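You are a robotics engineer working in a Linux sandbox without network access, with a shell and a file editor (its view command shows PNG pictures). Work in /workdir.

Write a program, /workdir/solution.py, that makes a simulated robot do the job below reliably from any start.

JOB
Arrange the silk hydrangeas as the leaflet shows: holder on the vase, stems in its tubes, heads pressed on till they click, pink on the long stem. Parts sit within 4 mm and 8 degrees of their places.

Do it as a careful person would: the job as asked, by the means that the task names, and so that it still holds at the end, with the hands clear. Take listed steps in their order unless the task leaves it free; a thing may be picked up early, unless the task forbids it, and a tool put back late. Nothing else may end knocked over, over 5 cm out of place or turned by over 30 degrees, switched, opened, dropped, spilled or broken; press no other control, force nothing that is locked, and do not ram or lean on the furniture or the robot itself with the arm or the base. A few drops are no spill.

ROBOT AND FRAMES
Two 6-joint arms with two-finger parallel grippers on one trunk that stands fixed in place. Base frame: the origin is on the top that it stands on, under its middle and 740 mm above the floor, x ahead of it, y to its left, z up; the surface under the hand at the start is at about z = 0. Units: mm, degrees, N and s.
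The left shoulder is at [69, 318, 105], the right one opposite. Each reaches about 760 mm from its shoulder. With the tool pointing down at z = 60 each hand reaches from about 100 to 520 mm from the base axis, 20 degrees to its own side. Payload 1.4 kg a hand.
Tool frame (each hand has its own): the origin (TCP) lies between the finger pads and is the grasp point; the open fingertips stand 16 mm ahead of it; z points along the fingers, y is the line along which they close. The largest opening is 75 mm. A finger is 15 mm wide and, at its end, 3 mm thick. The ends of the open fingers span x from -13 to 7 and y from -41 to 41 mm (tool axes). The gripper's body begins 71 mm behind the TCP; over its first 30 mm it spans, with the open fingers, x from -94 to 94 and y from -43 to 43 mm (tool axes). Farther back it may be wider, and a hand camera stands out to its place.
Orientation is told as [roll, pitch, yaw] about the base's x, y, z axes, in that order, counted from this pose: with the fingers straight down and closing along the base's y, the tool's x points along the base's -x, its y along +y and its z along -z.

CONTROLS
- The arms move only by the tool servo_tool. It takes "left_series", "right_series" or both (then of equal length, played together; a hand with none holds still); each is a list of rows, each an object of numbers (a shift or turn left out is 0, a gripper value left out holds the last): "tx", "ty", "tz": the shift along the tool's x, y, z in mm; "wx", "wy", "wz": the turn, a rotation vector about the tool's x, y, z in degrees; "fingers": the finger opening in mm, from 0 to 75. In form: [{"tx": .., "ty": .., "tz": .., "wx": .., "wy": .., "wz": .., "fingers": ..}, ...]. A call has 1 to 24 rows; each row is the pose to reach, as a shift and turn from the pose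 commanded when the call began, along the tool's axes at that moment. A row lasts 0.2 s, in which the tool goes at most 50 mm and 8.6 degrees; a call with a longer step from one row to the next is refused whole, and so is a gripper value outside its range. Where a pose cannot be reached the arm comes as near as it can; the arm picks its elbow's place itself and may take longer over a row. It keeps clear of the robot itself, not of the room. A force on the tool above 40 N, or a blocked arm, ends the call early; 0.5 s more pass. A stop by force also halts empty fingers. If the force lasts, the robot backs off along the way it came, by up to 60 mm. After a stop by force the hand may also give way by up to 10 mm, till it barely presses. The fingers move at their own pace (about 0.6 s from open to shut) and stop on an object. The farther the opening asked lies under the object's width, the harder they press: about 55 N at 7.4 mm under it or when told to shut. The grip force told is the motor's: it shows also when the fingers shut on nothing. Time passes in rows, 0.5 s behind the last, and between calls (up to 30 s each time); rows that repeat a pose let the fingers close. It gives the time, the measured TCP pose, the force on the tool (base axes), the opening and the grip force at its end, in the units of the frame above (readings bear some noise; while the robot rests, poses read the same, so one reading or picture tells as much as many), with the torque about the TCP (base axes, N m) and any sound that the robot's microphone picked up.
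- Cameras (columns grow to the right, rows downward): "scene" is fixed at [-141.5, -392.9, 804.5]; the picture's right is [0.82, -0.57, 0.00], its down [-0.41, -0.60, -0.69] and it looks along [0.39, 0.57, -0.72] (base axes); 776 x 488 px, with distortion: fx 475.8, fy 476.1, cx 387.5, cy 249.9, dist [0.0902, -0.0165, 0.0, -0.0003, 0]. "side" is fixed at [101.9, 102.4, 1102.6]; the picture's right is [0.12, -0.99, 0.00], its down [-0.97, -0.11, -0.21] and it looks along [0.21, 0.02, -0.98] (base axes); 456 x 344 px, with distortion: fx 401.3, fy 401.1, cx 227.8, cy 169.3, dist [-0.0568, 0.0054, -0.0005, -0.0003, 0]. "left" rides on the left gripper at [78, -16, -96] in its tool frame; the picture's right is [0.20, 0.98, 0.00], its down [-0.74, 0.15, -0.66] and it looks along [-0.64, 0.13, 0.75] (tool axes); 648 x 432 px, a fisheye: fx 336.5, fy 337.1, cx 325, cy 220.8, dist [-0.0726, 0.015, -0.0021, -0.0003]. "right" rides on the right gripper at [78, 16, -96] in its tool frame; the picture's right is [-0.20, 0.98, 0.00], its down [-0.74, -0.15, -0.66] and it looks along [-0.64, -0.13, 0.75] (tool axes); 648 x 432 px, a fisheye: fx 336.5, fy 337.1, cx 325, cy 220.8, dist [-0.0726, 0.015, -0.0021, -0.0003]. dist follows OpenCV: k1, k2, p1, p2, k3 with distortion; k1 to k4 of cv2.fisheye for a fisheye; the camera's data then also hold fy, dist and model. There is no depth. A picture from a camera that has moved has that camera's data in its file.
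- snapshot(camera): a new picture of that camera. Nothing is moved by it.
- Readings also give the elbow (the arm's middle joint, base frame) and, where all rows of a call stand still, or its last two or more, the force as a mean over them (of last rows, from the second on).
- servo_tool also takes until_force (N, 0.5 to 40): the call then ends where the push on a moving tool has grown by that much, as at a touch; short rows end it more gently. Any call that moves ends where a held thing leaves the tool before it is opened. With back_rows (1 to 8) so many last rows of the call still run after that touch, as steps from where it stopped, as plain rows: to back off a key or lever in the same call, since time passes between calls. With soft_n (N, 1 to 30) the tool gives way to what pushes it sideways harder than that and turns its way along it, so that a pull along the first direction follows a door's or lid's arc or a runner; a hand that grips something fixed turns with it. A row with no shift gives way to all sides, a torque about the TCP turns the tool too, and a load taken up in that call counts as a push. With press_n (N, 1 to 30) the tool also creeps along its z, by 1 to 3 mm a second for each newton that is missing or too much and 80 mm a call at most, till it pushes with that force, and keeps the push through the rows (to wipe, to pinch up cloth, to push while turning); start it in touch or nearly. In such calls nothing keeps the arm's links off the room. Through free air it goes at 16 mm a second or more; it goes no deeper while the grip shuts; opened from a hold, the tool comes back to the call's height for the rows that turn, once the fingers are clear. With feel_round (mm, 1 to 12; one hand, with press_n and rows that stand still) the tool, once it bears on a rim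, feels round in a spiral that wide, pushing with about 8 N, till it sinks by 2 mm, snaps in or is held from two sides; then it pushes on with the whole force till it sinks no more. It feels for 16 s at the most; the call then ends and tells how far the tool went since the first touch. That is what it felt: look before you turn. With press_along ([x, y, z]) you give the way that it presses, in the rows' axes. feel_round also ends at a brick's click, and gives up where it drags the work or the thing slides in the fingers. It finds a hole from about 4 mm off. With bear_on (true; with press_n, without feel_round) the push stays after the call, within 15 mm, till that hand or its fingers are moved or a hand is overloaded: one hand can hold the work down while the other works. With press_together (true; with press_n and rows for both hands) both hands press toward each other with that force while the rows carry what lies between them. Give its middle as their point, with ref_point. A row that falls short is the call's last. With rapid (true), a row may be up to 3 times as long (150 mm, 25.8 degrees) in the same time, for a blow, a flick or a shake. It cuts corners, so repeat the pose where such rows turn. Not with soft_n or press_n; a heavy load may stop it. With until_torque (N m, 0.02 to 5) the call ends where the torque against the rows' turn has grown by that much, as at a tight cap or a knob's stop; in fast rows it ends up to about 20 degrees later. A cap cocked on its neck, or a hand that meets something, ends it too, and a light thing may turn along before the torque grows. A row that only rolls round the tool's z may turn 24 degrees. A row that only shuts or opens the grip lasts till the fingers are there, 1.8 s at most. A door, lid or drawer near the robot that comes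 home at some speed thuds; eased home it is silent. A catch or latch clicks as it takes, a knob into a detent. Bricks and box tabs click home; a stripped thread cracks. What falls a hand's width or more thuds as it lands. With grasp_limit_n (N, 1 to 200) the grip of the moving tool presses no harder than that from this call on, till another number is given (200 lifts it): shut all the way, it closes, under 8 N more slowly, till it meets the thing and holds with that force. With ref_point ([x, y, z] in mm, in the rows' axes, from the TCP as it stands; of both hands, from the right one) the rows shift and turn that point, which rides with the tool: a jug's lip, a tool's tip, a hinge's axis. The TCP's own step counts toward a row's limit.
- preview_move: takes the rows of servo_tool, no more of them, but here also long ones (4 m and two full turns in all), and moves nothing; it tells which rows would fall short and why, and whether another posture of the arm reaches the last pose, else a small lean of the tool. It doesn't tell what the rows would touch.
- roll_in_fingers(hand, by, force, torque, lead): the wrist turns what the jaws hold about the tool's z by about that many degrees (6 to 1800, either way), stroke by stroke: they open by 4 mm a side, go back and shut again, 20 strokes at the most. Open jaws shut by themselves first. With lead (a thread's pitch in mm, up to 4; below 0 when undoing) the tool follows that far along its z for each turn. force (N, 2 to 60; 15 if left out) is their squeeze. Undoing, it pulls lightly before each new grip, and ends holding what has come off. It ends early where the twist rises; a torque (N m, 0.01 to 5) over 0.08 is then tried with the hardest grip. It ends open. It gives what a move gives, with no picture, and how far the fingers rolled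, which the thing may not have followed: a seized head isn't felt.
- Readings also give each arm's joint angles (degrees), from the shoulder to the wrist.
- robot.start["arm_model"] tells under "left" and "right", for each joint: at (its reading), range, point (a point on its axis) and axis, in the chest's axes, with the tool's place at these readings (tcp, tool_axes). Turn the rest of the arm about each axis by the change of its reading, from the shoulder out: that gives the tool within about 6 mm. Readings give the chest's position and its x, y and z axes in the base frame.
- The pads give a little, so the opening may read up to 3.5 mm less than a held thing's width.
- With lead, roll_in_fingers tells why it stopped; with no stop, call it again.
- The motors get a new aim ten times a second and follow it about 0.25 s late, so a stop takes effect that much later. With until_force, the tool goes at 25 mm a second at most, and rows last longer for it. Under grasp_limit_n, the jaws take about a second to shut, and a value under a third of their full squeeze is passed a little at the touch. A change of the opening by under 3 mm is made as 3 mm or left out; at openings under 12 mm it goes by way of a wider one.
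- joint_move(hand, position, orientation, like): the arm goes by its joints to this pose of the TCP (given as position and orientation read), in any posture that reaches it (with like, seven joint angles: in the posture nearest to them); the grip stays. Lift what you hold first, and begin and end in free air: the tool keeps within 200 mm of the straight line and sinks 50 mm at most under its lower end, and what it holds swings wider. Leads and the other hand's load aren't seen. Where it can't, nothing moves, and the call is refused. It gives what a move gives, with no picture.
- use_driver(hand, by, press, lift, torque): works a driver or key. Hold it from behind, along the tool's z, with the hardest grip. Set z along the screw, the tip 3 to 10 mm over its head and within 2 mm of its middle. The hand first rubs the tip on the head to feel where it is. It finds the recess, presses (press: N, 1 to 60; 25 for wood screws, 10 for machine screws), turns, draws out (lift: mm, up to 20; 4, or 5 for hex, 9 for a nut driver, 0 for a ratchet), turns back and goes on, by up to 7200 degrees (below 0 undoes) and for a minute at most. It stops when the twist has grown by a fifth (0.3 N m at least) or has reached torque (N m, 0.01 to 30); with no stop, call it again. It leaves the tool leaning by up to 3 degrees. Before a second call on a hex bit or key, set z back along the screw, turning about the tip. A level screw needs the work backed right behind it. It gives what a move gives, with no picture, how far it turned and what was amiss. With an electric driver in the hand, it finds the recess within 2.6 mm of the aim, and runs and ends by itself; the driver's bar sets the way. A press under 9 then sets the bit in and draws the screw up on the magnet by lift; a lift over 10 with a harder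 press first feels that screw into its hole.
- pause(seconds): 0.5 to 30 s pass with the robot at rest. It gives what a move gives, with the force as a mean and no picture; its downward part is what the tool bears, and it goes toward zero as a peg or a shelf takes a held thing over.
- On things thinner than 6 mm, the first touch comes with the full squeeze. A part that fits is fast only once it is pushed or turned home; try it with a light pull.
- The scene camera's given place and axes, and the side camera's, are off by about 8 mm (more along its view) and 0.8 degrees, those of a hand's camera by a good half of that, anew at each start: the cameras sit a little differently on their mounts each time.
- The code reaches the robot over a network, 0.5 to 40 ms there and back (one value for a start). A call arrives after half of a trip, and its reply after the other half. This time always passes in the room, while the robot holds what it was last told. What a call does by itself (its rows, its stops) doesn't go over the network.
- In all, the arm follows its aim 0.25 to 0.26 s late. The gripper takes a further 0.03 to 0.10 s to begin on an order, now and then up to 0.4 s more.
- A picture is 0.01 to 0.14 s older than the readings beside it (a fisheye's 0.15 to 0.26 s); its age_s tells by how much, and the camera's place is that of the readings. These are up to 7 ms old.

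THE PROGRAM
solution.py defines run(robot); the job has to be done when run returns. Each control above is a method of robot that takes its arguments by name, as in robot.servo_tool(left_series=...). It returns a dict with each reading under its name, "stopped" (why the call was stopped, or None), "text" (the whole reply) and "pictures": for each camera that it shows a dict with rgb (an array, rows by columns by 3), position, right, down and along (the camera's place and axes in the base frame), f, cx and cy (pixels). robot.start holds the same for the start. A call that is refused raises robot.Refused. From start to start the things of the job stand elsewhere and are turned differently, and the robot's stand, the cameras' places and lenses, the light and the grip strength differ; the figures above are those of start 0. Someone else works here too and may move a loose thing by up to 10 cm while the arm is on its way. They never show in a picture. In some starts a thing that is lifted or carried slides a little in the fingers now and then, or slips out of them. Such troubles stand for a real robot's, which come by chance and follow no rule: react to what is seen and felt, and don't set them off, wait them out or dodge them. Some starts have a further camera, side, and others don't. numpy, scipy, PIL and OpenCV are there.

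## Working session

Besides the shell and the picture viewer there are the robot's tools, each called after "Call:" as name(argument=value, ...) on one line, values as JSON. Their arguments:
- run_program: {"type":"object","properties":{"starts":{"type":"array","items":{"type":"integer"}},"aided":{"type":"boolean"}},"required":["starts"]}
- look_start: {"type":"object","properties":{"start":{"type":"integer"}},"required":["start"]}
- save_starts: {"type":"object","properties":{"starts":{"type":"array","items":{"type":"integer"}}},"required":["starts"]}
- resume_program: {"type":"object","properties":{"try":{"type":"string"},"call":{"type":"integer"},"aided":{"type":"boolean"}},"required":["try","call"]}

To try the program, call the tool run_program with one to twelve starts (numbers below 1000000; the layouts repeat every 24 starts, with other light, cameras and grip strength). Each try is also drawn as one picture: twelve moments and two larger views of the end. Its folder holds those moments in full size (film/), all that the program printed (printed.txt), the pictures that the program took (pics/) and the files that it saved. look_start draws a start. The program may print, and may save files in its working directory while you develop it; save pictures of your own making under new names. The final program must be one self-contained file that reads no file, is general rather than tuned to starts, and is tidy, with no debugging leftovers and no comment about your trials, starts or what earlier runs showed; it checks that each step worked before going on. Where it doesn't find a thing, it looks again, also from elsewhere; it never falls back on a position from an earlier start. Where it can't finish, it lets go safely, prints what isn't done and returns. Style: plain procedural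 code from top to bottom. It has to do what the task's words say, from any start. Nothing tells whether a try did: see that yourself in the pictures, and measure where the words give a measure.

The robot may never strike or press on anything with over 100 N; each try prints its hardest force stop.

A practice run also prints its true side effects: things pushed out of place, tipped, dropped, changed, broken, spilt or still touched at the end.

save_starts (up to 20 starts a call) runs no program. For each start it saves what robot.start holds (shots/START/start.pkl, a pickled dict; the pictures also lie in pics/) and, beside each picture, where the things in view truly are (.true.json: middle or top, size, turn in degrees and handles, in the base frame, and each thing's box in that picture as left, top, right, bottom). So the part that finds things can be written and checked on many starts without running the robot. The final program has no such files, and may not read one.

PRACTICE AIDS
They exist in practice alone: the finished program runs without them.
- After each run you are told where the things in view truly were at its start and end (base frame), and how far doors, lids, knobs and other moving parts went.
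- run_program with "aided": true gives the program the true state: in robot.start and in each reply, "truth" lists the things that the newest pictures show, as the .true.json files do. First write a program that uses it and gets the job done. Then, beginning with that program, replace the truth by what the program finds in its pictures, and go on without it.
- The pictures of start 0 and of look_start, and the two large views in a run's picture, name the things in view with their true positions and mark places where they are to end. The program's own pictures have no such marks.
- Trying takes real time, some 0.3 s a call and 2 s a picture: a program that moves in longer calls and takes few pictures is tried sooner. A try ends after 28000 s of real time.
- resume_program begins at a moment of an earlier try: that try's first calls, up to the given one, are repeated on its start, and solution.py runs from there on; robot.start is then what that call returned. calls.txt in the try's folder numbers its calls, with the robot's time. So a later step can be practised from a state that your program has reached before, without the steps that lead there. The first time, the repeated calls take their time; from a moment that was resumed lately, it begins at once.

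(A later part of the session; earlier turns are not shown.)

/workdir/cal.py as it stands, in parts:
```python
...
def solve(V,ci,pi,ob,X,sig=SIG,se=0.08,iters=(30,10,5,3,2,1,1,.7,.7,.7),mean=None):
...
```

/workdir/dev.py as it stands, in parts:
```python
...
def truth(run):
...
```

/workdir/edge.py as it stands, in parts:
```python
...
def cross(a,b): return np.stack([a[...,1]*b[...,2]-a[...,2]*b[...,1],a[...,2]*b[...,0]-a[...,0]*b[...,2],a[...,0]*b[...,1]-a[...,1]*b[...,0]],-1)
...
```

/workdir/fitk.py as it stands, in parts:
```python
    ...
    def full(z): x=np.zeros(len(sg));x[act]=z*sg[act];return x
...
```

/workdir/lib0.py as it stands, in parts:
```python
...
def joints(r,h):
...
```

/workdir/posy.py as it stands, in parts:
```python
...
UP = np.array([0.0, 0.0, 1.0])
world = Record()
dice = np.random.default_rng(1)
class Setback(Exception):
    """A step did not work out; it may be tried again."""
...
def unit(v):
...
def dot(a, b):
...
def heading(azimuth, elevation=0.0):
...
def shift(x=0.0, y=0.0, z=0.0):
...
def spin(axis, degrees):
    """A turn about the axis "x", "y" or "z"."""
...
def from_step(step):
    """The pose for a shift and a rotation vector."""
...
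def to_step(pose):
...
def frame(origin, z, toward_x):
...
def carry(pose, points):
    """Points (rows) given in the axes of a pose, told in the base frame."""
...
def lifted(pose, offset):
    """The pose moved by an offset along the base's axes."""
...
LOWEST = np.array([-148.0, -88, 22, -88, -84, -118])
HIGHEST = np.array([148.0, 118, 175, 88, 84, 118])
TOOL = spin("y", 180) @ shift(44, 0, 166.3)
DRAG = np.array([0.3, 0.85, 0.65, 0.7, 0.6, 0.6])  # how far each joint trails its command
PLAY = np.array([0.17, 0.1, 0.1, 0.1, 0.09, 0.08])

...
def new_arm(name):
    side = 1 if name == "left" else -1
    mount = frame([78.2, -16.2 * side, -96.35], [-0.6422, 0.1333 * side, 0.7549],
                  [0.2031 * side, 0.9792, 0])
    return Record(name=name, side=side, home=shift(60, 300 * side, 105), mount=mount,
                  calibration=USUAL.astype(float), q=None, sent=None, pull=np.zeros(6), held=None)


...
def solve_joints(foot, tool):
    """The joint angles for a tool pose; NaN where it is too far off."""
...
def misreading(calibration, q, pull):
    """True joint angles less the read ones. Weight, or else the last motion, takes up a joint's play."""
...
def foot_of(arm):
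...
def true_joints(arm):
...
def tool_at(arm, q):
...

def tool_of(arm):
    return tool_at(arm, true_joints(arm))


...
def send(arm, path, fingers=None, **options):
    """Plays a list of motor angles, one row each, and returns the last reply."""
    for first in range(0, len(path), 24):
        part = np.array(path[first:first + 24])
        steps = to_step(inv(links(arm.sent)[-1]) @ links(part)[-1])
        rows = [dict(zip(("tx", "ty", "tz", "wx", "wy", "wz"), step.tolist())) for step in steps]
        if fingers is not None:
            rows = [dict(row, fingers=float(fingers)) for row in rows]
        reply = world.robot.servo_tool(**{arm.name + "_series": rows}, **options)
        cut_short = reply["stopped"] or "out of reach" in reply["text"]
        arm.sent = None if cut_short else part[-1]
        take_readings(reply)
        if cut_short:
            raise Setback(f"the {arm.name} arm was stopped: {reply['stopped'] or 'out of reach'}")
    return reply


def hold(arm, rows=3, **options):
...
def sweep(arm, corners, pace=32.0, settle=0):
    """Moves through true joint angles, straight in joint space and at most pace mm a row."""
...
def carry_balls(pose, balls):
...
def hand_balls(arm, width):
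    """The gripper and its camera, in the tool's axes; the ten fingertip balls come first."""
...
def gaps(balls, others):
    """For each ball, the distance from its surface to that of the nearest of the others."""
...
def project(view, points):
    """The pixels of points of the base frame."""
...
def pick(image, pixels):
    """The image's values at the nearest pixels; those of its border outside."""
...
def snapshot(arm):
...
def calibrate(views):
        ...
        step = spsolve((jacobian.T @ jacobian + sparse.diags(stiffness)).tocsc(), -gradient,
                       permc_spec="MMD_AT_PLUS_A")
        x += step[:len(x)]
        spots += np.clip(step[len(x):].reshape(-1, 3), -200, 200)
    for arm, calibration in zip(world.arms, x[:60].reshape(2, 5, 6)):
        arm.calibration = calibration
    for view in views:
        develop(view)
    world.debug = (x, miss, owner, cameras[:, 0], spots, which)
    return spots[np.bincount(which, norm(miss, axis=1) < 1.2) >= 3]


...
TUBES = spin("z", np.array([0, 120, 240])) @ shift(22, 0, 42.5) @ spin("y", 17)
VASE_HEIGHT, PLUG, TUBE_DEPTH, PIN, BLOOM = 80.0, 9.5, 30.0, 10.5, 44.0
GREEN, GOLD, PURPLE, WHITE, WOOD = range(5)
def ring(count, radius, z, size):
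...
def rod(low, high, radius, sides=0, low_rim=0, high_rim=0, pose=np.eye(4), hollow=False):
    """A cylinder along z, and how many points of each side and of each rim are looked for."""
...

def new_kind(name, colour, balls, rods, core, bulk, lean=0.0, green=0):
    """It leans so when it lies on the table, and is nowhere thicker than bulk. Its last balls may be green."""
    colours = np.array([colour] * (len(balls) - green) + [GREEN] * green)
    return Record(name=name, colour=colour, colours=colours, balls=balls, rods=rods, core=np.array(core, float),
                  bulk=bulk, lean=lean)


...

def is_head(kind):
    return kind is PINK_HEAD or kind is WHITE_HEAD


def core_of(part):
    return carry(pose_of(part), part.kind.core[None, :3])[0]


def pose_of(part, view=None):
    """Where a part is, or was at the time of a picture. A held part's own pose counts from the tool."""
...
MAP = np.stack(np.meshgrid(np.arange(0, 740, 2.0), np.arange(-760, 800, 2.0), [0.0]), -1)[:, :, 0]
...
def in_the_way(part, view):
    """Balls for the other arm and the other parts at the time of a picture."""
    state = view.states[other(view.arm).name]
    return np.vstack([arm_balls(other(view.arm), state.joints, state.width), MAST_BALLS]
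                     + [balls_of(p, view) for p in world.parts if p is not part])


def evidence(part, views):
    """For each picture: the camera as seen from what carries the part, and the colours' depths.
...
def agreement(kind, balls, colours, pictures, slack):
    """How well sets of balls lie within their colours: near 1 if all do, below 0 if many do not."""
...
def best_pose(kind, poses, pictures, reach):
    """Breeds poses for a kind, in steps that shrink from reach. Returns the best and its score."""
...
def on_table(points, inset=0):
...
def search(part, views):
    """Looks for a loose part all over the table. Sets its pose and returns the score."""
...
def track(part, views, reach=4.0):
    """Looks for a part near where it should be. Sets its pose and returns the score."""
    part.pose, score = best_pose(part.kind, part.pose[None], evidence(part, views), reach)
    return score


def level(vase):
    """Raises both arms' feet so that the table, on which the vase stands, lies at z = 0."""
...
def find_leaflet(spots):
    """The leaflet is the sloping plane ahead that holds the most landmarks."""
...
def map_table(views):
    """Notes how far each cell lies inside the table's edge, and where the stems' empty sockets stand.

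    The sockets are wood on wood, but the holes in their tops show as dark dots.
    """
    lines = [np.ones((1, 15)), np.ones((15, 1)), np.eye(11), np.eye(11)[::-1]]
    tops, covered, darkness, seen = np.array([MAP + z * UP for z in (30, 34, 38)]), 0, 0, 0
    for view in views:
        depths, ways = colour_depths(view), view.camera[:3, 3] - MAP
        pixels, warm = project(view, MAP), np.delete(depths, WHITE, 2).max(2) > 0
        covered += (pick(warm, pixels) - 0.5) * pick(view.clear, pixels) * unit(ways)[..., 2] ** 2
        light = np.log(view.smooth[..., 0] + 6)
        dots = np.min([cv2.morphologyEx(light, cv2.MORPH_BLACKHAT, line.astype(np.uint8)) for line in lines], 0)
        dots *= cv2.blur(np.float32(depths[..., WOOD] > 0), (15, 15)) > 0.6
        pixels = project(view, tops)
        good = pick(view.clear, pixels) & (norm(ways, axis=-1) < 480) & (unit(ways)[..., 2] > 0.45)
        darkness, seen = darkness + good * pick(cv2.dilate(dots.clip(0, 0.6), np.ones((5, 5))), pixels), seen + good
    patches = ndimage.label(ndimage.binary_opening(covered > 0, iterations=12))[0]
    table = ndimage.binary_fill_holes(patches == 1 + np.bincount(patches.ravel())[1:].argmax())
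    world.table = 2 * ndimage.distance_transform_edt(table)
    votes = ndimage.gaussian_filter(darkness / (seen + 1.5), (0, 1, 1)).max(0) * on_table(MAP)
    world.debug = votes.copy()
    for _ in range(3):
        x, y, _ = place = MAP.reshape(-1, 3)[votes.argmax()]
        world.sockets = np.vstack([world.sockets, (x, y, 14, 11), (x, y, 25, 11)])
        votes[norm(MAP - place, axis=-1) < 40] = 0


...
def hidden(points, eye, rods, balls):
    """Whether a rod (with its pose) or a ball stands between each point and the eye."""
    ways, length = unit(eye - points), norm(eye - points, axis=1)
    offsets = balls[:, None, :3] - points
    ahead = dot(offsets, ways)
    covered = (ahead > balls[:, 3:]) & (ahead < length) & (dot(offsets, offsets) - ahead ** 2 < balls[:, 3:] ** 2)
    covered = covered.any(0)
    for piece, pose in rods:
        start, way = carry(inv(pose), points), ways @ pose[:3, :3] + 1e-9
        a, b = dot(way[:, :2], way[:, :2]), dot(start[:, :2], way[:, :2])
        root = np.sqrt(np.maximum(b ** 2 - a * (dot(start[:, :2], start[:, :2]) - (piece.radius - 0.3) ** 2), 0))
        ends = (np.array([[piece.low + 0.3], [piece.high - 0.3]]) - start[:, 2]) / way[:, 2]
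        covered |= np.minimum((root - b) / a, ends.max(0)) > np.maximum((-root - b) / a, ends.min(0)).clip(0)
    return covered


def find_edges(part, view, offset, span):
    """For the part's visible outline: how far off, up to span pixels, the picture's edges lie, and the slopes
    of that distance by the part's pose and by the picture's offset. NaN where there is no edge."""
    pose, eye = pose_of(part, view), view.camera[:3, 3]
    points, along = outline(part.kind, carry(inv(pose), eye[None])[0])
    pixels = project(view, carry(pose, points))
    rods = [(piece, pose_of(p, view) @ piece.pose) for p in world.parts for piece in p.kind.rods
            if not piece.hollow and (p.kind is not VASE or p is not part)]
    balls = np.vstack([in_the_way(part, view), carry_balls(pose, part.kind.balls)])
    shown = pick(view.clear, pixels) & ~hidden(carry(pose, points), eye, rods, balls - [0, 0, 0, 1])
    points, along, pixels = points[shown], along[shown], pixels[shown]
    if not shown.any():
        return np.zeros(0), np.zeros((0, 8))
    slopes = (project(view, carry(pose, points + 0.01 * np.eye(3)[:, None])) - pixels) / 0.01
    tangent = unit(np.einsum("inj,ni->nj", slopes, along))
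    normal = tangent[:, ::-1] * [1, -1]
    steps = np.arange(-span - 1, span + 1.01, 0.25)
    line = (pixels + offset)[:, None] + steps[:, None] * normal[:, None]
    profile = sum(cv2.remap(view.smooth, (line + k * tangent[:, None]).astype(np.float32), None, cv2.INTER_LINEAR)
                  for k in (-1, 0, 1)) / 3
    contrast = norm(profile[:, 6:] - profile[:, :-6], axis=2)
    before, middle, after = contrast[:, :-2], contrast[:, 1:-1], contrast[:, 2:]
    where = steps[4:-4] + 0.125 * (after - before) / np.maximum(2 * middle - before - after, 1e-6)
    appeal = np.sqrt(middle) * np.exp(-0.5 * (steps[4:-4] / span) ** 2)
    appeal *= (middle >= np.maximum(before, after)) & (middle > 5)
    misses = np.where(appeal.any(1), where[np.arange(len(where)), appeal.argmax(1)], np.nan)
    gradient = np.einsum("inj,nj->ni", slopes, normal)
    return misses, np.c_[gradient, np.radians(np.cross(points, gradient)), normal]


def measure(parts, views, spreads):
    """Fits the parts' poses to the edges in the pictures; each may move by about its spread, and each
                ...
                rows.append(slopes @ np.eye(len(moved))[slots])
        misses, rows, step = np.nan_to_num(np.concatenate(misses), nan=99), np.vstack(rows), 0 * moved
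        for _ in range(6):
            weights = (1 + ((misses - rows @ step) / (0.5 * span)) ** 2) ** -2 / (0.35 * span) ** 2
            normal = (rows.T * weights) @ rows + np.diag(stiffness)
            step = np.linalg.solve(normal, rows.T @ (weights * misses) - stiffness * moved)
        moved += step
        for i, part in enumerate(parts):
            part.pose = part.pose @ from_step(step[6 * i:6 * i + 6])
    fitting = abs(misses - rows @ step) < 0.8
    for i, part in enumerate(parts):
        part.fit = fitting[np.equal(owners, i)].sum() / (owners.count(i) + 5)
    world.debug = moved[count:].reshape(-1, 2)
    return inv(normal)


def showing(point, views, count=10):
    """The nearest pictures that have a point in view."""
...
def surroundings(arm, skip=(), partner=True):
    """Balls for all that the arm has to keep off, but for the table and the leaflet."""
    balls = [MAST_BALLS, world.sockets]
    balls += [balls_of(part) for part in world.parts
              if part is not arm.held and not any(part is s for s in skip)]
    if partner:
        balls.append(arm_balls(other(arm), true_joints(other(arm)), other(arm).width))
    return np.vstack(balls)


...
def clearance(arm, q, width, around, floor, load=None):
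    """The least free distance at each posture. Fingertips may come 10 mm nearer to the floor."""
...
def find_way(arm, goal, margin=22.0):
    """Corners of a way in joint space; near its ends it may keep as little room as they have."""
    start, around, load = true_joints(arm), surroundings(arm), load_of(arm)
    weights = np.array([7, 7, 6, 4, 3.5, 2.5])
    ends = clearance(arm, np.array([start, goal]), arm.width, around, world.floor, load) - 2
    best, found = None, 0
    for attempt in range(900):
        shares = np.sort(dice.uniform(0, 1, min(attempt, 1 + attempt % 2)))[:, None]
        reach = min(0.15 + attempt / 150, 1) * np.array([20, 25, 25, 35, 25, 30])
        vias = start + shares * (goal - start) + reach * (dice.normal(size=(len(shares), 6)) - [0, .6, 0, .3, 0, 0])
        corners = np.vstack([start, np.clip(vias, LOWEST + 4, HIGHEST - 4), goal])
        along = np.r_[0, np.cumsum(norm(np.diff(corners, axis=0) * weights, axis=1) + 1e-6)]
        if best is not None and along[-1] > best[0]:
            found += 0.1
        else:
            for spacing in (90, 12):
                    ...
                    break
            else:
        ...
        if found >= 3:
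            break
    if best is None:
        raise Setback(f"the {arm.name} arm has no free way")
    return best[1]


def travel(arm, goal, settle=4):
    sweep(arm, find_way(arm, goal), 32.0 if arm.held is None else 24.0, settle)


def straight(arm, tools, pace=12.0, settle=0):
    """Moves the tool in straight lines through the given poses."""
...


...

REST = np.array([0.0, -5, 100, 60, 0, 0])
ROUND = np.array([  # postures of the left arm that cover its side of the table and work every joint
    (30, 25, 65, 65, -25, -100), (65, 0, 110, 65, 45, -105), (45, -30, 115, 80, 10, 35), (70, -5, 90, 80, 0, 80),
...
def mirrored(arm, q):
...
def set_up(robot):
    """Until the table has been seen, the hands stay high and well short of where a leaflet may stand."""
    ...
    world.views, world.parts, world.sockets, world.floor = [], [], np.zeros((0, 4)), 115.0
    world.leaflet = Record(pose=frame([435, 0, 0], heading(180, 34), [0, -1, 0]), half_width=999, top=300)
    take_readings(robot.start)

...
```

```bash
cd /workdir && python - <<'E'
s=open('src/20_arm.py').read()
s=s.replace('''DRAG = np.array([0.3, 0.85, 0.65, 0.7, 0.6, 0.6])  # how far each joint trails its command
''','''LAG = np.array([(-.36, -1.1, -.92, -.85, -.58, -.55), (.38, .84, .7, .78, .58, .55)])  # command less angle, either way
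STIFFNESS = np.radians([80, 80, 80, 40, 10, 10])  # N m per degree
''')
s=s.replace("pull=np.zeros(6), held=None)","pull=np.zeros(6), lag=LAG.copy(), held=None)")
s=s.replace('''def tool_of(arm):''','''def joints_for(arm, tool):
    return solve_joints(foot_of(arm), tool)


def leeway(arm, q):
    """How far the true joint angles are from the nearest limit."""
    motors = q - arm.calibration[0]
    return np.nan_to_num(np.minimum(motors - LOWEST, HIGHEST - motors).min(-1), nan=-99)


def tool_of(arm):''')
s=s.replace('''        cut_short =''','''        world.clicks += "click" in reply["text"]
        cut_short =''')
open('src/20_arm.py','w').write(s)

s=open('src/46_find.py').read()
s=s.replace('''    part.pose, score = best_pose(part.kind, part.pose[None], evidence(part, views), reach)
    return score
''','''    kind, pictures = part.kind, evidence(part, views)
    before = agreement(kind, carry_balls(part.pose, kind.balls), kind.colours, pictures, 1.0)
    pose, score = best_pose(kind, part.pose[None], pictures, reach) if reach else (part.pose, before)
    if score > before + 0.05:
        part.pose = pose
    return score
''')
s=s.replace("np.radians(np.cross(points, gradient))","np.radians(np.cross(points - part.kind.core[:3], gradient))")
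s=s.replace("            part.pose = part.pose @ from_step(step[6 * i:6 * i + 6])\n","""            core = shift(*part.kind.core[:3])
            part.pose = part.pose @ core @ from_step(step[6 * i:6 * i + 6]) @ inv(core)
""")
s=s.replace('''    ways, length = unit(eye - points), norm(eye - points, axis=1)
    offsets = balls[:, None, :3] - points
    ahead = dot(offsets, ways)
    covered = (ahead > balls[:, 3:]) & (ahead < length) & (dot(offsets, offsets) - ahead ** 2 < balls[:, 3:] ** 2)
    covered = covered.any(0)
''','''    ways, length = unit(eye - points), norm(eye - points, axis=1)
    offsets, size = balls[:, None, :3] - points, balls[:, 3:]
    ahead = dot(offsets, ways)
    covered = ((ahead > size) & (ahead < length - size) & (dot(offsets, offsets) - ahead ** 2 < size ** 2)).any(0)
''')
s=s.replace("    world.debug = moved[count:].reshape(-1, 2)\n    return inv(normal)\n","    return inv(normal), moved\n")
s=s.replace("    world.debug = votes.copy()\n","")
s=s.replace("for p in world.parts if p is not part])","for p in known_parts() if p is not part])").replace("for p in world.parts for piece","for p in known_parts() for piece")
open('src/46_find.py','w').write(s)

s=open('src/45_parts.py').read()
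s=s.replace('''def core_of''','''def known_parts():
    return [part for part in world.parts if part.pose is not None]


def core_of''')
open('src/45_parts.py','w').write(s)

s=open('src/40_cal.py').read()
s=s.replace("    world.debug = (x, miss, owner, cameras[:, 0], spots, which)\n","")
open('src/40_cal.py','w').write(s)

s=open('src/50_path.py').read()
s=s.replace('''for part in world.parts
''','''for part in known_parts()
''')
s=s[:s.index('def straight')]
s+='''# ---------------------------------------------------------------- fine moves

JOINT_SETS = np.arange(1, 64)[:, None] >> np.arange(6) & 1


def errors_and_slopes(arm, grip, goal):
    """How far a frame that rides with the tool is off its goal, and how each joint changes that."""
    errors = to_step(inv(goal) @ tool_at(arm, true_joints(arm) + 0.01 * np.eye(7, 6, -1)) @ grip)
    return errors[0], (errors[1:] - errors[0]) / 0.01


def nudge(arm, grip, goal, weights):
    """One step against friction. As each joint lands a little off, only those that are worth it move."""
    errors, slopes = (weights * x for x in errors_and_slopes(arm, grip, goal))
    options = JOINT_SETS[:, :, None] * slopes
    moves = -np.linalg.solve(options @ options.swapaxes(1, 2) + 0.08 * np.eye(6), options @ errors[:, None])[..., 0]
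    left = errors + moves @ slopes
    move = moves[np.argmin(dot(left, left) + JOINT_SETS @ (0.12 ** 2 * dot(slopes, slopes)))]
    way, start, q = np.sign(move), arm.q, true_joints(arm) + move
    slot = (way > 0).astype(int), np.arange(6)
    lag = np.where(way == 0, 0.7 * (arm.sent - start), arm.lag[slot])
    motors = np.where(way == 0, start, q - misreading(arm.calibration, q, way))
    shares = np.linspace(0, 1, 2 + int(abs(move).max()))[:, None]
    send(arm, list(start + lag + shares * (motors - start)) + [motors + lag])
    arm.lag[slot] += 0.2 * abs(way) * np.clip(motors - arm.q, -0.4, 0.4)
    arm.lag = np.clip(arm.lag, LAG - 0.4, LAG + 0.4)


def creep(arm, grip, goal, pace=10.0, within=1.2):
    """Brings a frame that rides with the tool straight to its goal, minding the way across its z the most.

    Returns how far it has stayed off.
    """
    start = tool_of(arm) @ grip
    whole, weights = to_step(inv(start) @ goal), np.array([1, 1, 0.45, 0.5, 0.5, 0.25])
    count = int(max(norm(whole[:3]), 2 * norm(whole[3:])) / pace) + 1
    for k in range(1, count + 1):
        stage = start @ from_step(whole * k / count)
        for _ in range(5):
            nudge(arm, grip, stage, weights)
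            off = to_step(inv(stage) @ tool_of(arm) @ grip)
            if norm(off * weights) < (within if k == count else within + 0.2 * pace):
                break
        else:
            if norm(off[:3]) > 3:
                break
    return to_step(inv(goal) @ tool_of(arm) @ grip)


def press(arm, grip, most=32):
    """Pushes ever harder against the z of a frame that rides with the tool, until something clicks.

    The joints give unequally, so each is led by its share of the load and what strays aside is taken back.
    """
    line, clicks = tool_of(arm) @ grip, world.clicks
    _, slopes = errors_and_slopes(arm, grip, line)
    lead = -np.degrees(slopes[:, 2]) / 1000 / STIFFNESS
    base = arm.q + np.where(lead > 0, arm.lag[1], arm.lag[0]) * np.minimum(abs(lead) * 20, 1)
    for force in np.arange(2.0, 60, 2):
        send(arm, [base + force * lead] * 2)
        off = to_step(inv(line) @ tool_of(arm) @ grip)
        base -= np.linalg.solve(slopes.T, off * [0.7, 0.7, -0.0, 0.5, 0.5, 0.5])
        if world.clicks > clicks or arm.force @ line[:3, 2] > most or norm(off[:2]) > 8:
            break
    send(arm, list(np.linspace(arm.sent, arm.q, 6)[1:]))
    return world.clicks > clicks


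'''
open('src/50_path.py','w').write(s)
s=open('src/60_survey.py').read()
s=s.replace("    world.leaflet = Record(pose=frame([435","    world.clicks = 0\n    world.leaflet = Record(pose=frame([435")
s=s.replace("REST = np.array([0.0, -5, 100, 60, 0, 0])\n","REST, PARK = np.array([(0.0, -5, 100, 60, 0, 0), (25, -45, 120, 75, 0, 0)])\n")
open('src/60_survey.py','w').write(s)
E
cat > src/65_look.py <<'E'
# ---------------------------------------------------------------- taking a closer look

def park(arm):
    if abs(true_joints(arm) - mirrored(arm, PARK)).max() > 4:
        travel(arm, mirrored(arm, PARK), settle=0)


def viewpoints(arm, points, axis, eyes, nearest):
    """Postures and their costs, best first, from which a hand with shut fingers sees the points well:
    from near, across the axis, and from another side than the given eyes do."""
    count, middle = 3000, points.mean(0)
    ways = heading(dice.uniform(0, 360, count), dice.uniform(0, 75, count))
    ranges = nearest * dice.uniform(1, 1.7, count) ** 2
    cameras = (frame(middle + ways * ranges[:, None], -ways, dice.normal(size=(count, 3)))
               @ spin("x", dice.uniform(-22, 0, count)) @ spin("y", dice.uniform(-25, 25, count)))
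    q = joints_for(arm, cameras @ inv(arm.mount @ from_step(arm.calibration[3])))
    sample = next(view for view in world.views if view.arm is arm)
    pixels = project(sample, carry(sample.camera @ inv(cameras), points))
    good = (leeway(arm, q) > 5) & pick(cv2.erode(np.uint8(sample.clear), np.ones((41, 41))), pixels).all(1)
    q, ways, ranges, cameras = q[good], ways[good], ranges[good], cameras[good]
    known = 0.1 * np.eye(3) + sum((np.eye(3) - np.outer(unit(eye - middle), unit(eye - middle)))
                                  * (200 / norm(eye - middle)) ** 2 for eye in eyes)
    blur = inv(known + (np.eye(3) - ways[:, :, None] * ways[:, None]) * (200 / ranges[:, None, None]) ** 2)
    costs = np.sqrt(np.trace(blur, axis1=1, axis2=2)) + ranges / 200 + 2 * (ways @ axis) ** 4
    costs += abs(q - true_joints(arm)).max(1) / 250
    around = surroundings(arm)
    best = np.argsort(costs)[:300]
    costs[best] += 3 * np.mean([hidden(cameras[best, :3, 3], point, [], around) for point in points], 0)
    best = best[clearance(arm, q[best], 0, around, world.floor) > 24]
    return sorted(((costs[k], arm, q[k]) for k in best), key=lambda option: option[0])


def look(arms, points, axis=np.zeros(3), views=(), nearest=140):
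    """Takes a picture of the points that adds the most to the given ones, with one of the arms."""
    eyes = [view.camera[:3, 3] for view in views]
    options = [option for arm in arms for option in viewpoints(arm, points, axis, eyes, nearest)[:4]]
    for _, arm, q in sorted(options, key=lambda option: option[0]):
        if arm.width > 2:
            hold(arm, 1, fingers=0)
        way = find_way(arm, q)
        if way is not None:
            follow(arm, way)
            return snapshot(arm)
    raise Setback("no hand gets a clear view")


def free_arms():
    return [arm for arm in world.arms if arm.held is None]


def look_at(part, count=2):
    """New pictures of a part, from different sides."""
    kind, pose, views = part.kind, pose_of(part), []
    points = carry(pose, kind.sights)
    for _ in range(count):
        views.append(look(free_arms(), points, pose[:3, 2] * (0.3 if kind is VASE else 1), views, 160))
    return views


def confirm(part, views, reach=5.0):
    """Whether the pictures show the part about where it is thought to be; if so, it is measured."""
    before = part.pose
    if track(part, views, reach) > 0.25:
        if is_head(part.kind) and 48 < core_of(part)[2] < 85:
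            part.pose = shift(*core_of(part) - BLOOM * UP)
            return True
        measure([part], views, [2])
        if part.fit > 0.4:
            return True
    part.pose = before
    return False


def locate(part):
    """Looks at a loose part. If it is not where it was, looks round there, and then all over the table."""
    place = None if part.pose is None else core_of(part)
    views = [] if place is None else look_at(part)
    if views and confirm(part, views):
        return
    cells = MAP[::10, ::10].reshape(-1, 3)
    cells = dice.permutation(cells[on_table(cells, 60) & (cells[:, 0] > 150) & (cells[:, 0] < 560)])
    seen = np.zeros(len(cells))
    for attempt in range(12):
        part.pose = None
        if len(views) > 1 and search(part, views) > 0.25:
            close = look_at(part)
            views += close
            if confirm(part, close):
                return
            part.pose = None
        distances = np.zeros(len(cells)) if place is None else norm(cells - place, axis=1)
        spot = cells[np.argmin(seen + distances / 250)]
        seen += norm(cells - spot, axis=1) < 140
        for _ in range(2):
            views.append(look(free_arms(), spot + ring(6, 60, 20, 0)[:, :3], heading(0) * 0, views[-1:], 230))
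    raise Setback(f"the {part.kind.name} is not to be seen")


def take_stock(spots):
    """Finds the leaflet, the table and all parts in the first pictures, and tells the stems apart."""
    survey = list(world.views)
    find_leaflet(spots)
    map_table(survey)
    for kind in (VASE, HOLDER, PINK_HEAD, WHITE_HEAD, WHITE_HEAD, SHORT_STEM, SHORT_STEM, SHORT_STEM):
        part = Record(kind=kind, pose=None, arm=None, support=None, done=False)
        world.parts.append(part)
        if search(part, survey) < 0.2:
            part.pose = None
        elif kind is VASE:
            measure([part], showing(part.pose[:3, 3], survey), [3])
            level(part)
    if len(known_parts()) == len(world.parts):
        world.floor = 10.0
    for part in world.parts:
        if part.pose is None:
            locate(part)
    world.floor, stems, lengths = 10.0, world.parts[-3:], []
    for stem in stems:
        locate(stem)
        top = carry_balls(stem.pose, np.array([(0, 0, z, 3) for z in range(106, 130, 5)]))
        views = [look(free_arms(), top[:, :3], stem.pose[:3, 2], world.views[-2:])] + world.views[-3:-1]
        lengths.append(agreement(LONG_STEM, top, LONG_STEM.colours[:5], evidence(stem, views), 1.5))
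    stems[np.argmax(lengths)].kind = LONG_STEM


E
cat > src/70_plan.py <<'E'
# ---------------------------------------------------------------- choosing how to hold a part

def grips(kind, count):
    """Random poses of a kind in the tool's axes, and what speaks against each."""
    lean, twist = dice.uniform(-100, 100, count), 0
    if is_head(kind):
        held, depth, twist = shift(z=BLOOM), dice.uniform(-2, 3, count), dice.uniform(-70, 70, count)
        costs = (twist / 60) ** 2
    elif kind is HOLDER:
        held, depth = dice.choice(TUBES, count) @ shift(z=-9), dice.uniform(2, 8, count)
        costs = ((depth - 3) / 6) ** 2
    else:
        along, depth = dice.uniform(58, min(kind.length - 20, 100), count), dice.uniform(3, 14, count)
        held = shift(z=along)
        costs = ((depth - 5) / 5) ** 2 + (along - 60) / 40
        costs += 1.5 * (lean > -55) * (lean < 25) * (kind.length - along < 50)  # the collar lies between the pads
    tools = held @ spin("z", dice.uniform(0, 360, count)) @ spin("y", 180 + lean) @ spin("z", twist)
    return inv(tools @ shift(1, 0, -depth)), costs


def seats(part, count):
    """Random poses in which the part sits in its place, and what speaks against each."""
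    seat = part.support.pose @ part.seat
    if is_head(part.kind):
        return seat @ spin("z", dice.uniform(0, 360, count)), np.zeros(count)
    if part.kind is HOLDER:  # one tube leans away from the robot, as in the leaflet
        turns = dice.normal(size=count) * 20
        seat = frame(seat[:3, 3], seat[:3, 2], heading(0)) @ spin("z", 120 * dice.integers(3, size=count))
        return seat @ spin("z", turns), (turns / 12) ** 2
    turns = dice.normal(size=count) * 3  # the leaves point outward
    return seat @ spin("z", turns), (turns / 4) ** 2


def resting_places(part, count):
    """Random poses just above free spots of the table, in which the part would stay."""
    spots = np.c_[dice.uniform(170, 480, 3000), dice.uniform(-550, 550, 3000), np.full(3000, 30), np.zeros(3000)]
    spots = spots[on_table(spots[:, :3], 70) & (gaps(spots, surroundings(world.arms[0], [part], False)) > 65)]
    spots = dice.choice(spots[:, :3], count)
    poses = spin("z", dice.uniform(0, 360, count)) @ spin("y", 110 if is_head(part.kind) else part.kind.lean)
    balls = carry_balls(poses, part.kind.balls)
    spots[:, 2] = world.floor - (balls[..., 2] - balls[..., 3]).min(1)
    spots[:, :2] -= carry(poses, part.kind.core[None, :3])[:, 0, :2]
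    return lifted(poses, spots), norm(spots - core_of(part), axis=1) / 300


def way_out(pose):
    """A part that stands, perhaps in or on another, goes along its axis; one that lies goes straight up."""
    return np.where(pose[..., 2:3, 2] > 0.85, pose[..., :3, 2], UP)


def stations(grip, pose, rise):
    """The tool's poses at a part, drawn back from it, and with the part raised."""
    tool = pose @ inv(grip)
    return np.stack([tool, tool @ shift(z=-50), lifted(tool, rise * way_out(pose))], -3)


def room_at(arm, part, grip, pose, q):
    """The least free distance for taking or leaving a part at a pose, with the arm at its stations."""
    kind, around = part.kind, surroundings(arm, [part], partner=False)
    balls = carry_balls(pose, kind.balls)
    floor = np.minimum((balls[..., 2] - balls[..., 3]).min(-1), world.floor)[..., None] + 8
    q = np.concatenate([q, (q[:, :1] + q[:, 1:2]) / 2], 1)
    room = clearance(arm, q, kind.opening, around, floor[..., None]).min(1)
    own = carry_balls(grip, kind.balls)
    for back in (0, 12, 25):
        room = np.minimum(room, gaps(hand_balls(arm, kind.opening) - [0, 0, back, 0], own).min(-1) + 3)
    return np.where(gaps(hand_balls(arm, kind.thickness + 9), own).min(-1) > -1, room, -1)


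def choose(part, pose, goals, goal_costs, strict=3.0):
    """The best arm, grip and goal for a part that lies at a pose, or that is held if the pose is None."""
    count, best = len(goals), None
    for arm in world.arms if pose is not None else [part.arm]:
        if pose is None:
            grip, costs, ends = np.broadcast_to(part.pose, goals.shape), goal_costs, [goals]
        else:
            grip, costs = grips(part.kind, count)
            costs, ends = costs + goal_costs, [goals, np.broadcast_to(pose, goals.shape)]
        q = [joints_for(arm, stations(grip, end, part.kind.depth + 25)) for end in ends]
        free = np.min([leeway(arm, joints).min(1) for joints in q], 0)
        costs = costs + 8 / (free.clip(0) + 1) + 0.6 * (grip[:, 0, 3] < 0)
        for batch in np.array_split(np.argsort(np.where(free > strict, costs, np.inf))[:600], 6):
            batch = batch[free[batch] > strict]
            if len(batch) == 0 or (best is not None and costs[batch[0]] + 0.8 > best.cost):
                break
            rooms = [room_at(arm, part, grip[batch], end[batch], joints[batch]) for end, joints in zip(ends, q)]
            totals = costs[batch] + sum(np.where(room > 0.6 * strict, 6 / (1 + room.clip(0)), np.inf) for room in rooms)
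            if totals.min() < (np.inf if best is None else best.cost):
                k = batch[totals.argmin()]
                best = Record(arm=arm, grip=grip[k], goal=goals[k], cost=totals.min())
    return best


def stopover(part):
    """A plan to lay the part down so that it can be taken from there to its place."""
    for _ in range(12):
        plan = choose(part, part.pose if part.arm is None else None, *resting_places(part, 1500))
        if plan is not None and choose(part, plan.goal, *seats(part, 8000)) is not None:
            return plan
    raise Setback(f"no grip brings the {part.kind.name} to its place")


E
python - <<'E'
s=open('/workdir/src/50_path.py').read()
s=s.replace('''    if best is None:
        raise Setback(f"the {arm.name} arm has no free way")
    return best[1]


def travel(arm, goal, settle=4):
    sweep(arm, find_way(arm, goal), 32.0 if arm.held is None else 24.0, settle)
''','''    return best and best[1]


def follow(arm, way, settle=4):
    sweep(arm, way, 32.0 if arm.held is None else 24.0, settle)


def travel(arm, goal, settle=4):
    way = None if np.isnan(goal).any() else find_way(arm, goal)
    if way is None:
        raise Setback(f"the {arm.name} arm has no free way")
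    follow(arm, way, settle)
''')
open('/workdir/src/50_path.py','w').write(s)
s=open('/workdir/src/45_parts.py').read()
a=s.index('def new_kind');b=s.index('def is_head')
s=s[:a]+'''def new_kind(name, colour, balls, rods, core, sights, green=0, **more):
    """A search starts from its core, and a picture of it should show its sights. Its last balls may be green.

    It is nowhere thicker than bulk, leans by lean when it rests, and goes depth far into its place.
    The fingers open to opening for it and shut on thickness.
    """
    colours = np.array([colour] * (len(balls) - green) + [GREEN] * green)
    return Record(name=name, colour=colour, colours=colours, balls=balls, rods=rods, core=np.array(core, float),
                  sights=np.array(sights, float), **more)


def stem_kind(name, length):
    leaf = [(12, 0), (20, -9), (20, 9), (29, -11), (29, 0), (29, 11), (38, -6), (38, 6), (47, 0)]
    leaves = [(*(out * heading(side) + across * heading(side + 90) + (41.5 + 0.2 * out) * UP), 2)
              for side in (-33, 33) for out, across in leaf]
    neck = length - PIN
    balls = np.vstack([np.linspace((0, 0, 2.5, 3.3), (0, 0, length - 2.5, 3.3), int(length / 7)), leaves])
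    rods = [rod(0, neck - 6, 3.3, int(length / 5), 8), rod(neck - 2, neck, 4.6, 1, 0, 8),
            rod(neck + 1, length, 2.2, 3, 0, 6)]
    return new_kind(name, GREEN, balls, rods, (0, 0, 44, 3.3), [(0, 0, 5), (25, 0, 47), (0, 0, 70), (0, 0, length)],
                    length=length, bulk=24, lean=50, depth=TUBE_DEPTH, opening=26, thickness=6.6)


def head_kind(name, colour):
    petals = np.c_[26 * heading(137.5 * np.arange(24), np.degrees(np.arcsin(np.linspace(-0.8, 0.97, 24)))), [3] * 24]
    balls = np.vstack([(0, 0, BLOOM, 27), petals + [0, 0, BLOOM, 0], [(0, 0, z, 5.5) for z in (4, 8, 12)]])
    return new_kind(name, colour, balls, [rod(0, 12, 6, 5, 14)], (0, 0, BLOOM, 22), [(0, 0, 4), (0, 0, 75)],
                    green=3, bulk=33, lean=0, depth=PIN, opening=75, thickness=55)


VASE = new_kind(
    "vase", PURPLE, np.vstack([ring(12, 27, -4, 4), ring(8, 26, -40, 28)]),
    [rod(-4, 0, 30.8, 0, 0, 40), rod(-1, 0, 24, 0, 0, 40, hollow=True)],
    (0, 0, -36, 40), ring(4, 40, 0, 0)[:, :3], bulk=60, lean=0)
HOLDER = new_kind(
    "holder", GOLD, np.vstack([ring(9, 23.5, 5, 5.5), ring(6, 13, 0.3, 9.5),
                               *carry_balls(TUBES, np.array([(0, 0, z, 6.9) for z in (-5, -14, -23)]))]),
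    [rod(0, 9.6, 29, 1, 36, 36), rod(-PLUG, 0, 22, 2, 30)] + [rod(-36, 0, 6.9, 8, 0, 14, tube) for tube in TUBES],
    (0, 0, 8, 12), [*TUBES[:, :3, 3], (0, 0, 10)], bulk=33, lean=0, depth=PLUG, opening=30, thickness=13.8)
LONG_STEM, SHORT_STEM = stem_kind("long stem", 136), stem_kind("short stem", 99)
PINK_HEAD, WHITE_HEAD = head_kind("pink head", PURPLE), head_kind("white head", WHITE)


'''+s[b:]
open('/workdir/src/45_parts.py','w').write(s)
E
cat > t13.py <<'E'
"offline planning on the truth-like layouts of the surveys"
import os;os.environ['OMP_NUM_THREADS']='1';os.environ['OPENBLAS_NUM_THREADS']='1'
import dev,tools,sys,pickle,time
from posy import *
def layout(s):
    R=type('R',(),{})();R.start=tools.start(s);set_up(R);world.floor=10.;T=tools.truth(s);P={}
    world.table=np.full(MAP.shape[:2],200.);world.table[(abs(MAP[...,1]-60)>560)]=0
    for t in T:
        c=np.array(t['centre']);n=t['name']
        if n=='leaflet': world.leaflet=Record(pose=frame(c-[15,0,0],heading(t['yaw']-90,31),heading(t['yaw'])),half_width=228,top=272)
        if 'board' in n and t['size'][2]>30:
            world.sockets=np.array([(*(c+spin('z',t['yaw']+90)[:3,:3]@[x,y,0])[:2],z,11) for x,y in ((-50,-48),(-50,72),(70,-12)) for z in (14,25)])
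        k={'posy vase':VASE,'stem holder':HOLDER,'long flower stem':LONG_STEM,'short flower stem':SHORT_STEM,'hydrangea head':WHITE_HEAD}.get(n)
        if k is None: continue
        if 'flower' in n:
            up=1 if t['tilt']<65 else -1
            pose=shift(*c)@spin('z',t['yaw'])@spin('y',t['tilt'])@spin('z',90-90*up)@shift(-19.5,0,-k.length/2)
        else: pose=shift(*c)@spin('z',t['yaw'])@spin('y',t['tilt'])@shift(z={'v':40,'h':-17.5,'w':-35.5}[k.name[0]])
        b=carry_balls(pose,k.balls);low=(b[:,2]-b[:,3]).min()
        if 'flower' in n and not -1<low<9: pose[2,3]-=low
        p=Record(kind=k,pose=pose,arm=None);world.parts.append(p);P.setdefault(k.name,[]).append(p)
    return P
for s in map(int,sys.argv[1:]):
    P=layout(s);out=[];t0=time.time()
    if len(world.parts)<8: print(s,'missing');continue
    def do(p,sup,seat):
        p.support,p.seat=sup,seat;plan=choose(p,p.pose,*seats(p,20000));tag=''
        if plan is None:
            try: st=stopover(p);p.pose=st.goal;plan=choose(p,p.pose,*seats(p,20000));tag='*'
            except Setback: pass
        if plan is None: out.append('FAIL');p.pose=sup.pose@seat;return
        out.append('%s%s %.1f/%3d'%(tag,plan.arm.name[0],plan.cost,np.degrees(np.arctan2(plan.grip[0,2],-plan.grip[2,2]))));p.pose=plan.goal
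    H=P['holder'][0];do(H,P['vase'][0],np.eye(4))
    order=np.argsort(-(H.pose@TUBES)[:,0,3]);st=P['long stem']+P['short stem']
    for p,k in zip(st,order): do(p,H,TUBES[k]@shift(z=-TUBE_DEPTH))
    for h,p in zip(P['white head'],st): do(h,p,shift(z=p.kind.length-PIN))
    print(s,P['vase'][0].pose[:2,3],' | '.join(out),'%.0fs'%(time.time()-t0),flush=True)
E
python build.py; (python t13.py 0 1 2 3 4 5 > tmp/c1.txt & python t13.py 6 7 8 9 10 11 > tmp/c2.txt; wait) ; cat tmp/c1.txt tmp/c2.txt
```

```text
0 [410. 173.] l 1.4/-38 | l 1.6/-56 | l 2.7/ 51 | l 2.6/ 26 | l 1.5/-61 | r 1.2/-46 | l 1.2/-42 5s
1 [403. -61.] l 1.6/-50 | l 1.4/-84 | r 1.4/-76 | r 4.2/-13 | r 1.7/-56 | r 1.3/-49 | r 1.2/-38 6s
2 [331. 190.] l 1.5/-27 | l 1.3/-75 | l 2.8/ 39 | l 2.4/ 29 | l 1.5/-53 | r 1.2/-56 | l 1.3/-47 5s
3 [303. 194.] l 1.5/-33 | l 3.1/ 51 | *r 2.2/-99 | l 2.9/-67 | l 1.6/-56 | l 1.3/-43 | r 1.2/-42 7s
4 [346. -70.] r 1.6/-21 | l 1.9/-71 | *l 5.1/ 53 | r 1.4/-55 | r 1.4/-55 | r 1.2/-54 | r 1.3/-54 6s
5 [372. -55.] l 1.3/-51 | l 1.4/-79 | l 4.2/ 48 | r 1.7/-61 | r 1.5/-58 | r 1.2/-40 | r 1.2/-57 4s
6 [313. 177.] l 1.4/-38 | l 1.4/-72 | l 2.3/-55 | *l 2.5/-57 | l 1.5/-59 | r 1.2/-44 | l 1.3/-38 8s
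7 [352. 211.] l 1.5/-34 | FAIL | *l 1.5/-60 | l 2.1/-56 | l 1.5/-58 | l 1.9/-64 | r 1.2/-43 7s
8 [395. 185.] l 1.5/-29 | l 1.4/-84 | FAIL | FAIL | l 1.4/-57 | l 1.2/-54 | r 1.2/-43 10s
9 [370. 207.] l 1.6/-27 | FAIL | l 2.6/-67 | l 1.7/-64 | l 1.5/-60 | r 1.2/-50 | l 1.2/-51 6s
10 [383. 196.] r 1.5/-47 | l 1.5/-80 | l 1.6/-76 | l 4.1/ -3 | l 1.4/-59 | l 1.2/-55 | l 1.3/-56 6s
11 [390. 172.] l 1.5/-55 | l 3.1/-44 | l 4.2/ -7 | FAIL | l 1.5/-59 | l 1.3/-38 | r 1.1/-44 8s
```

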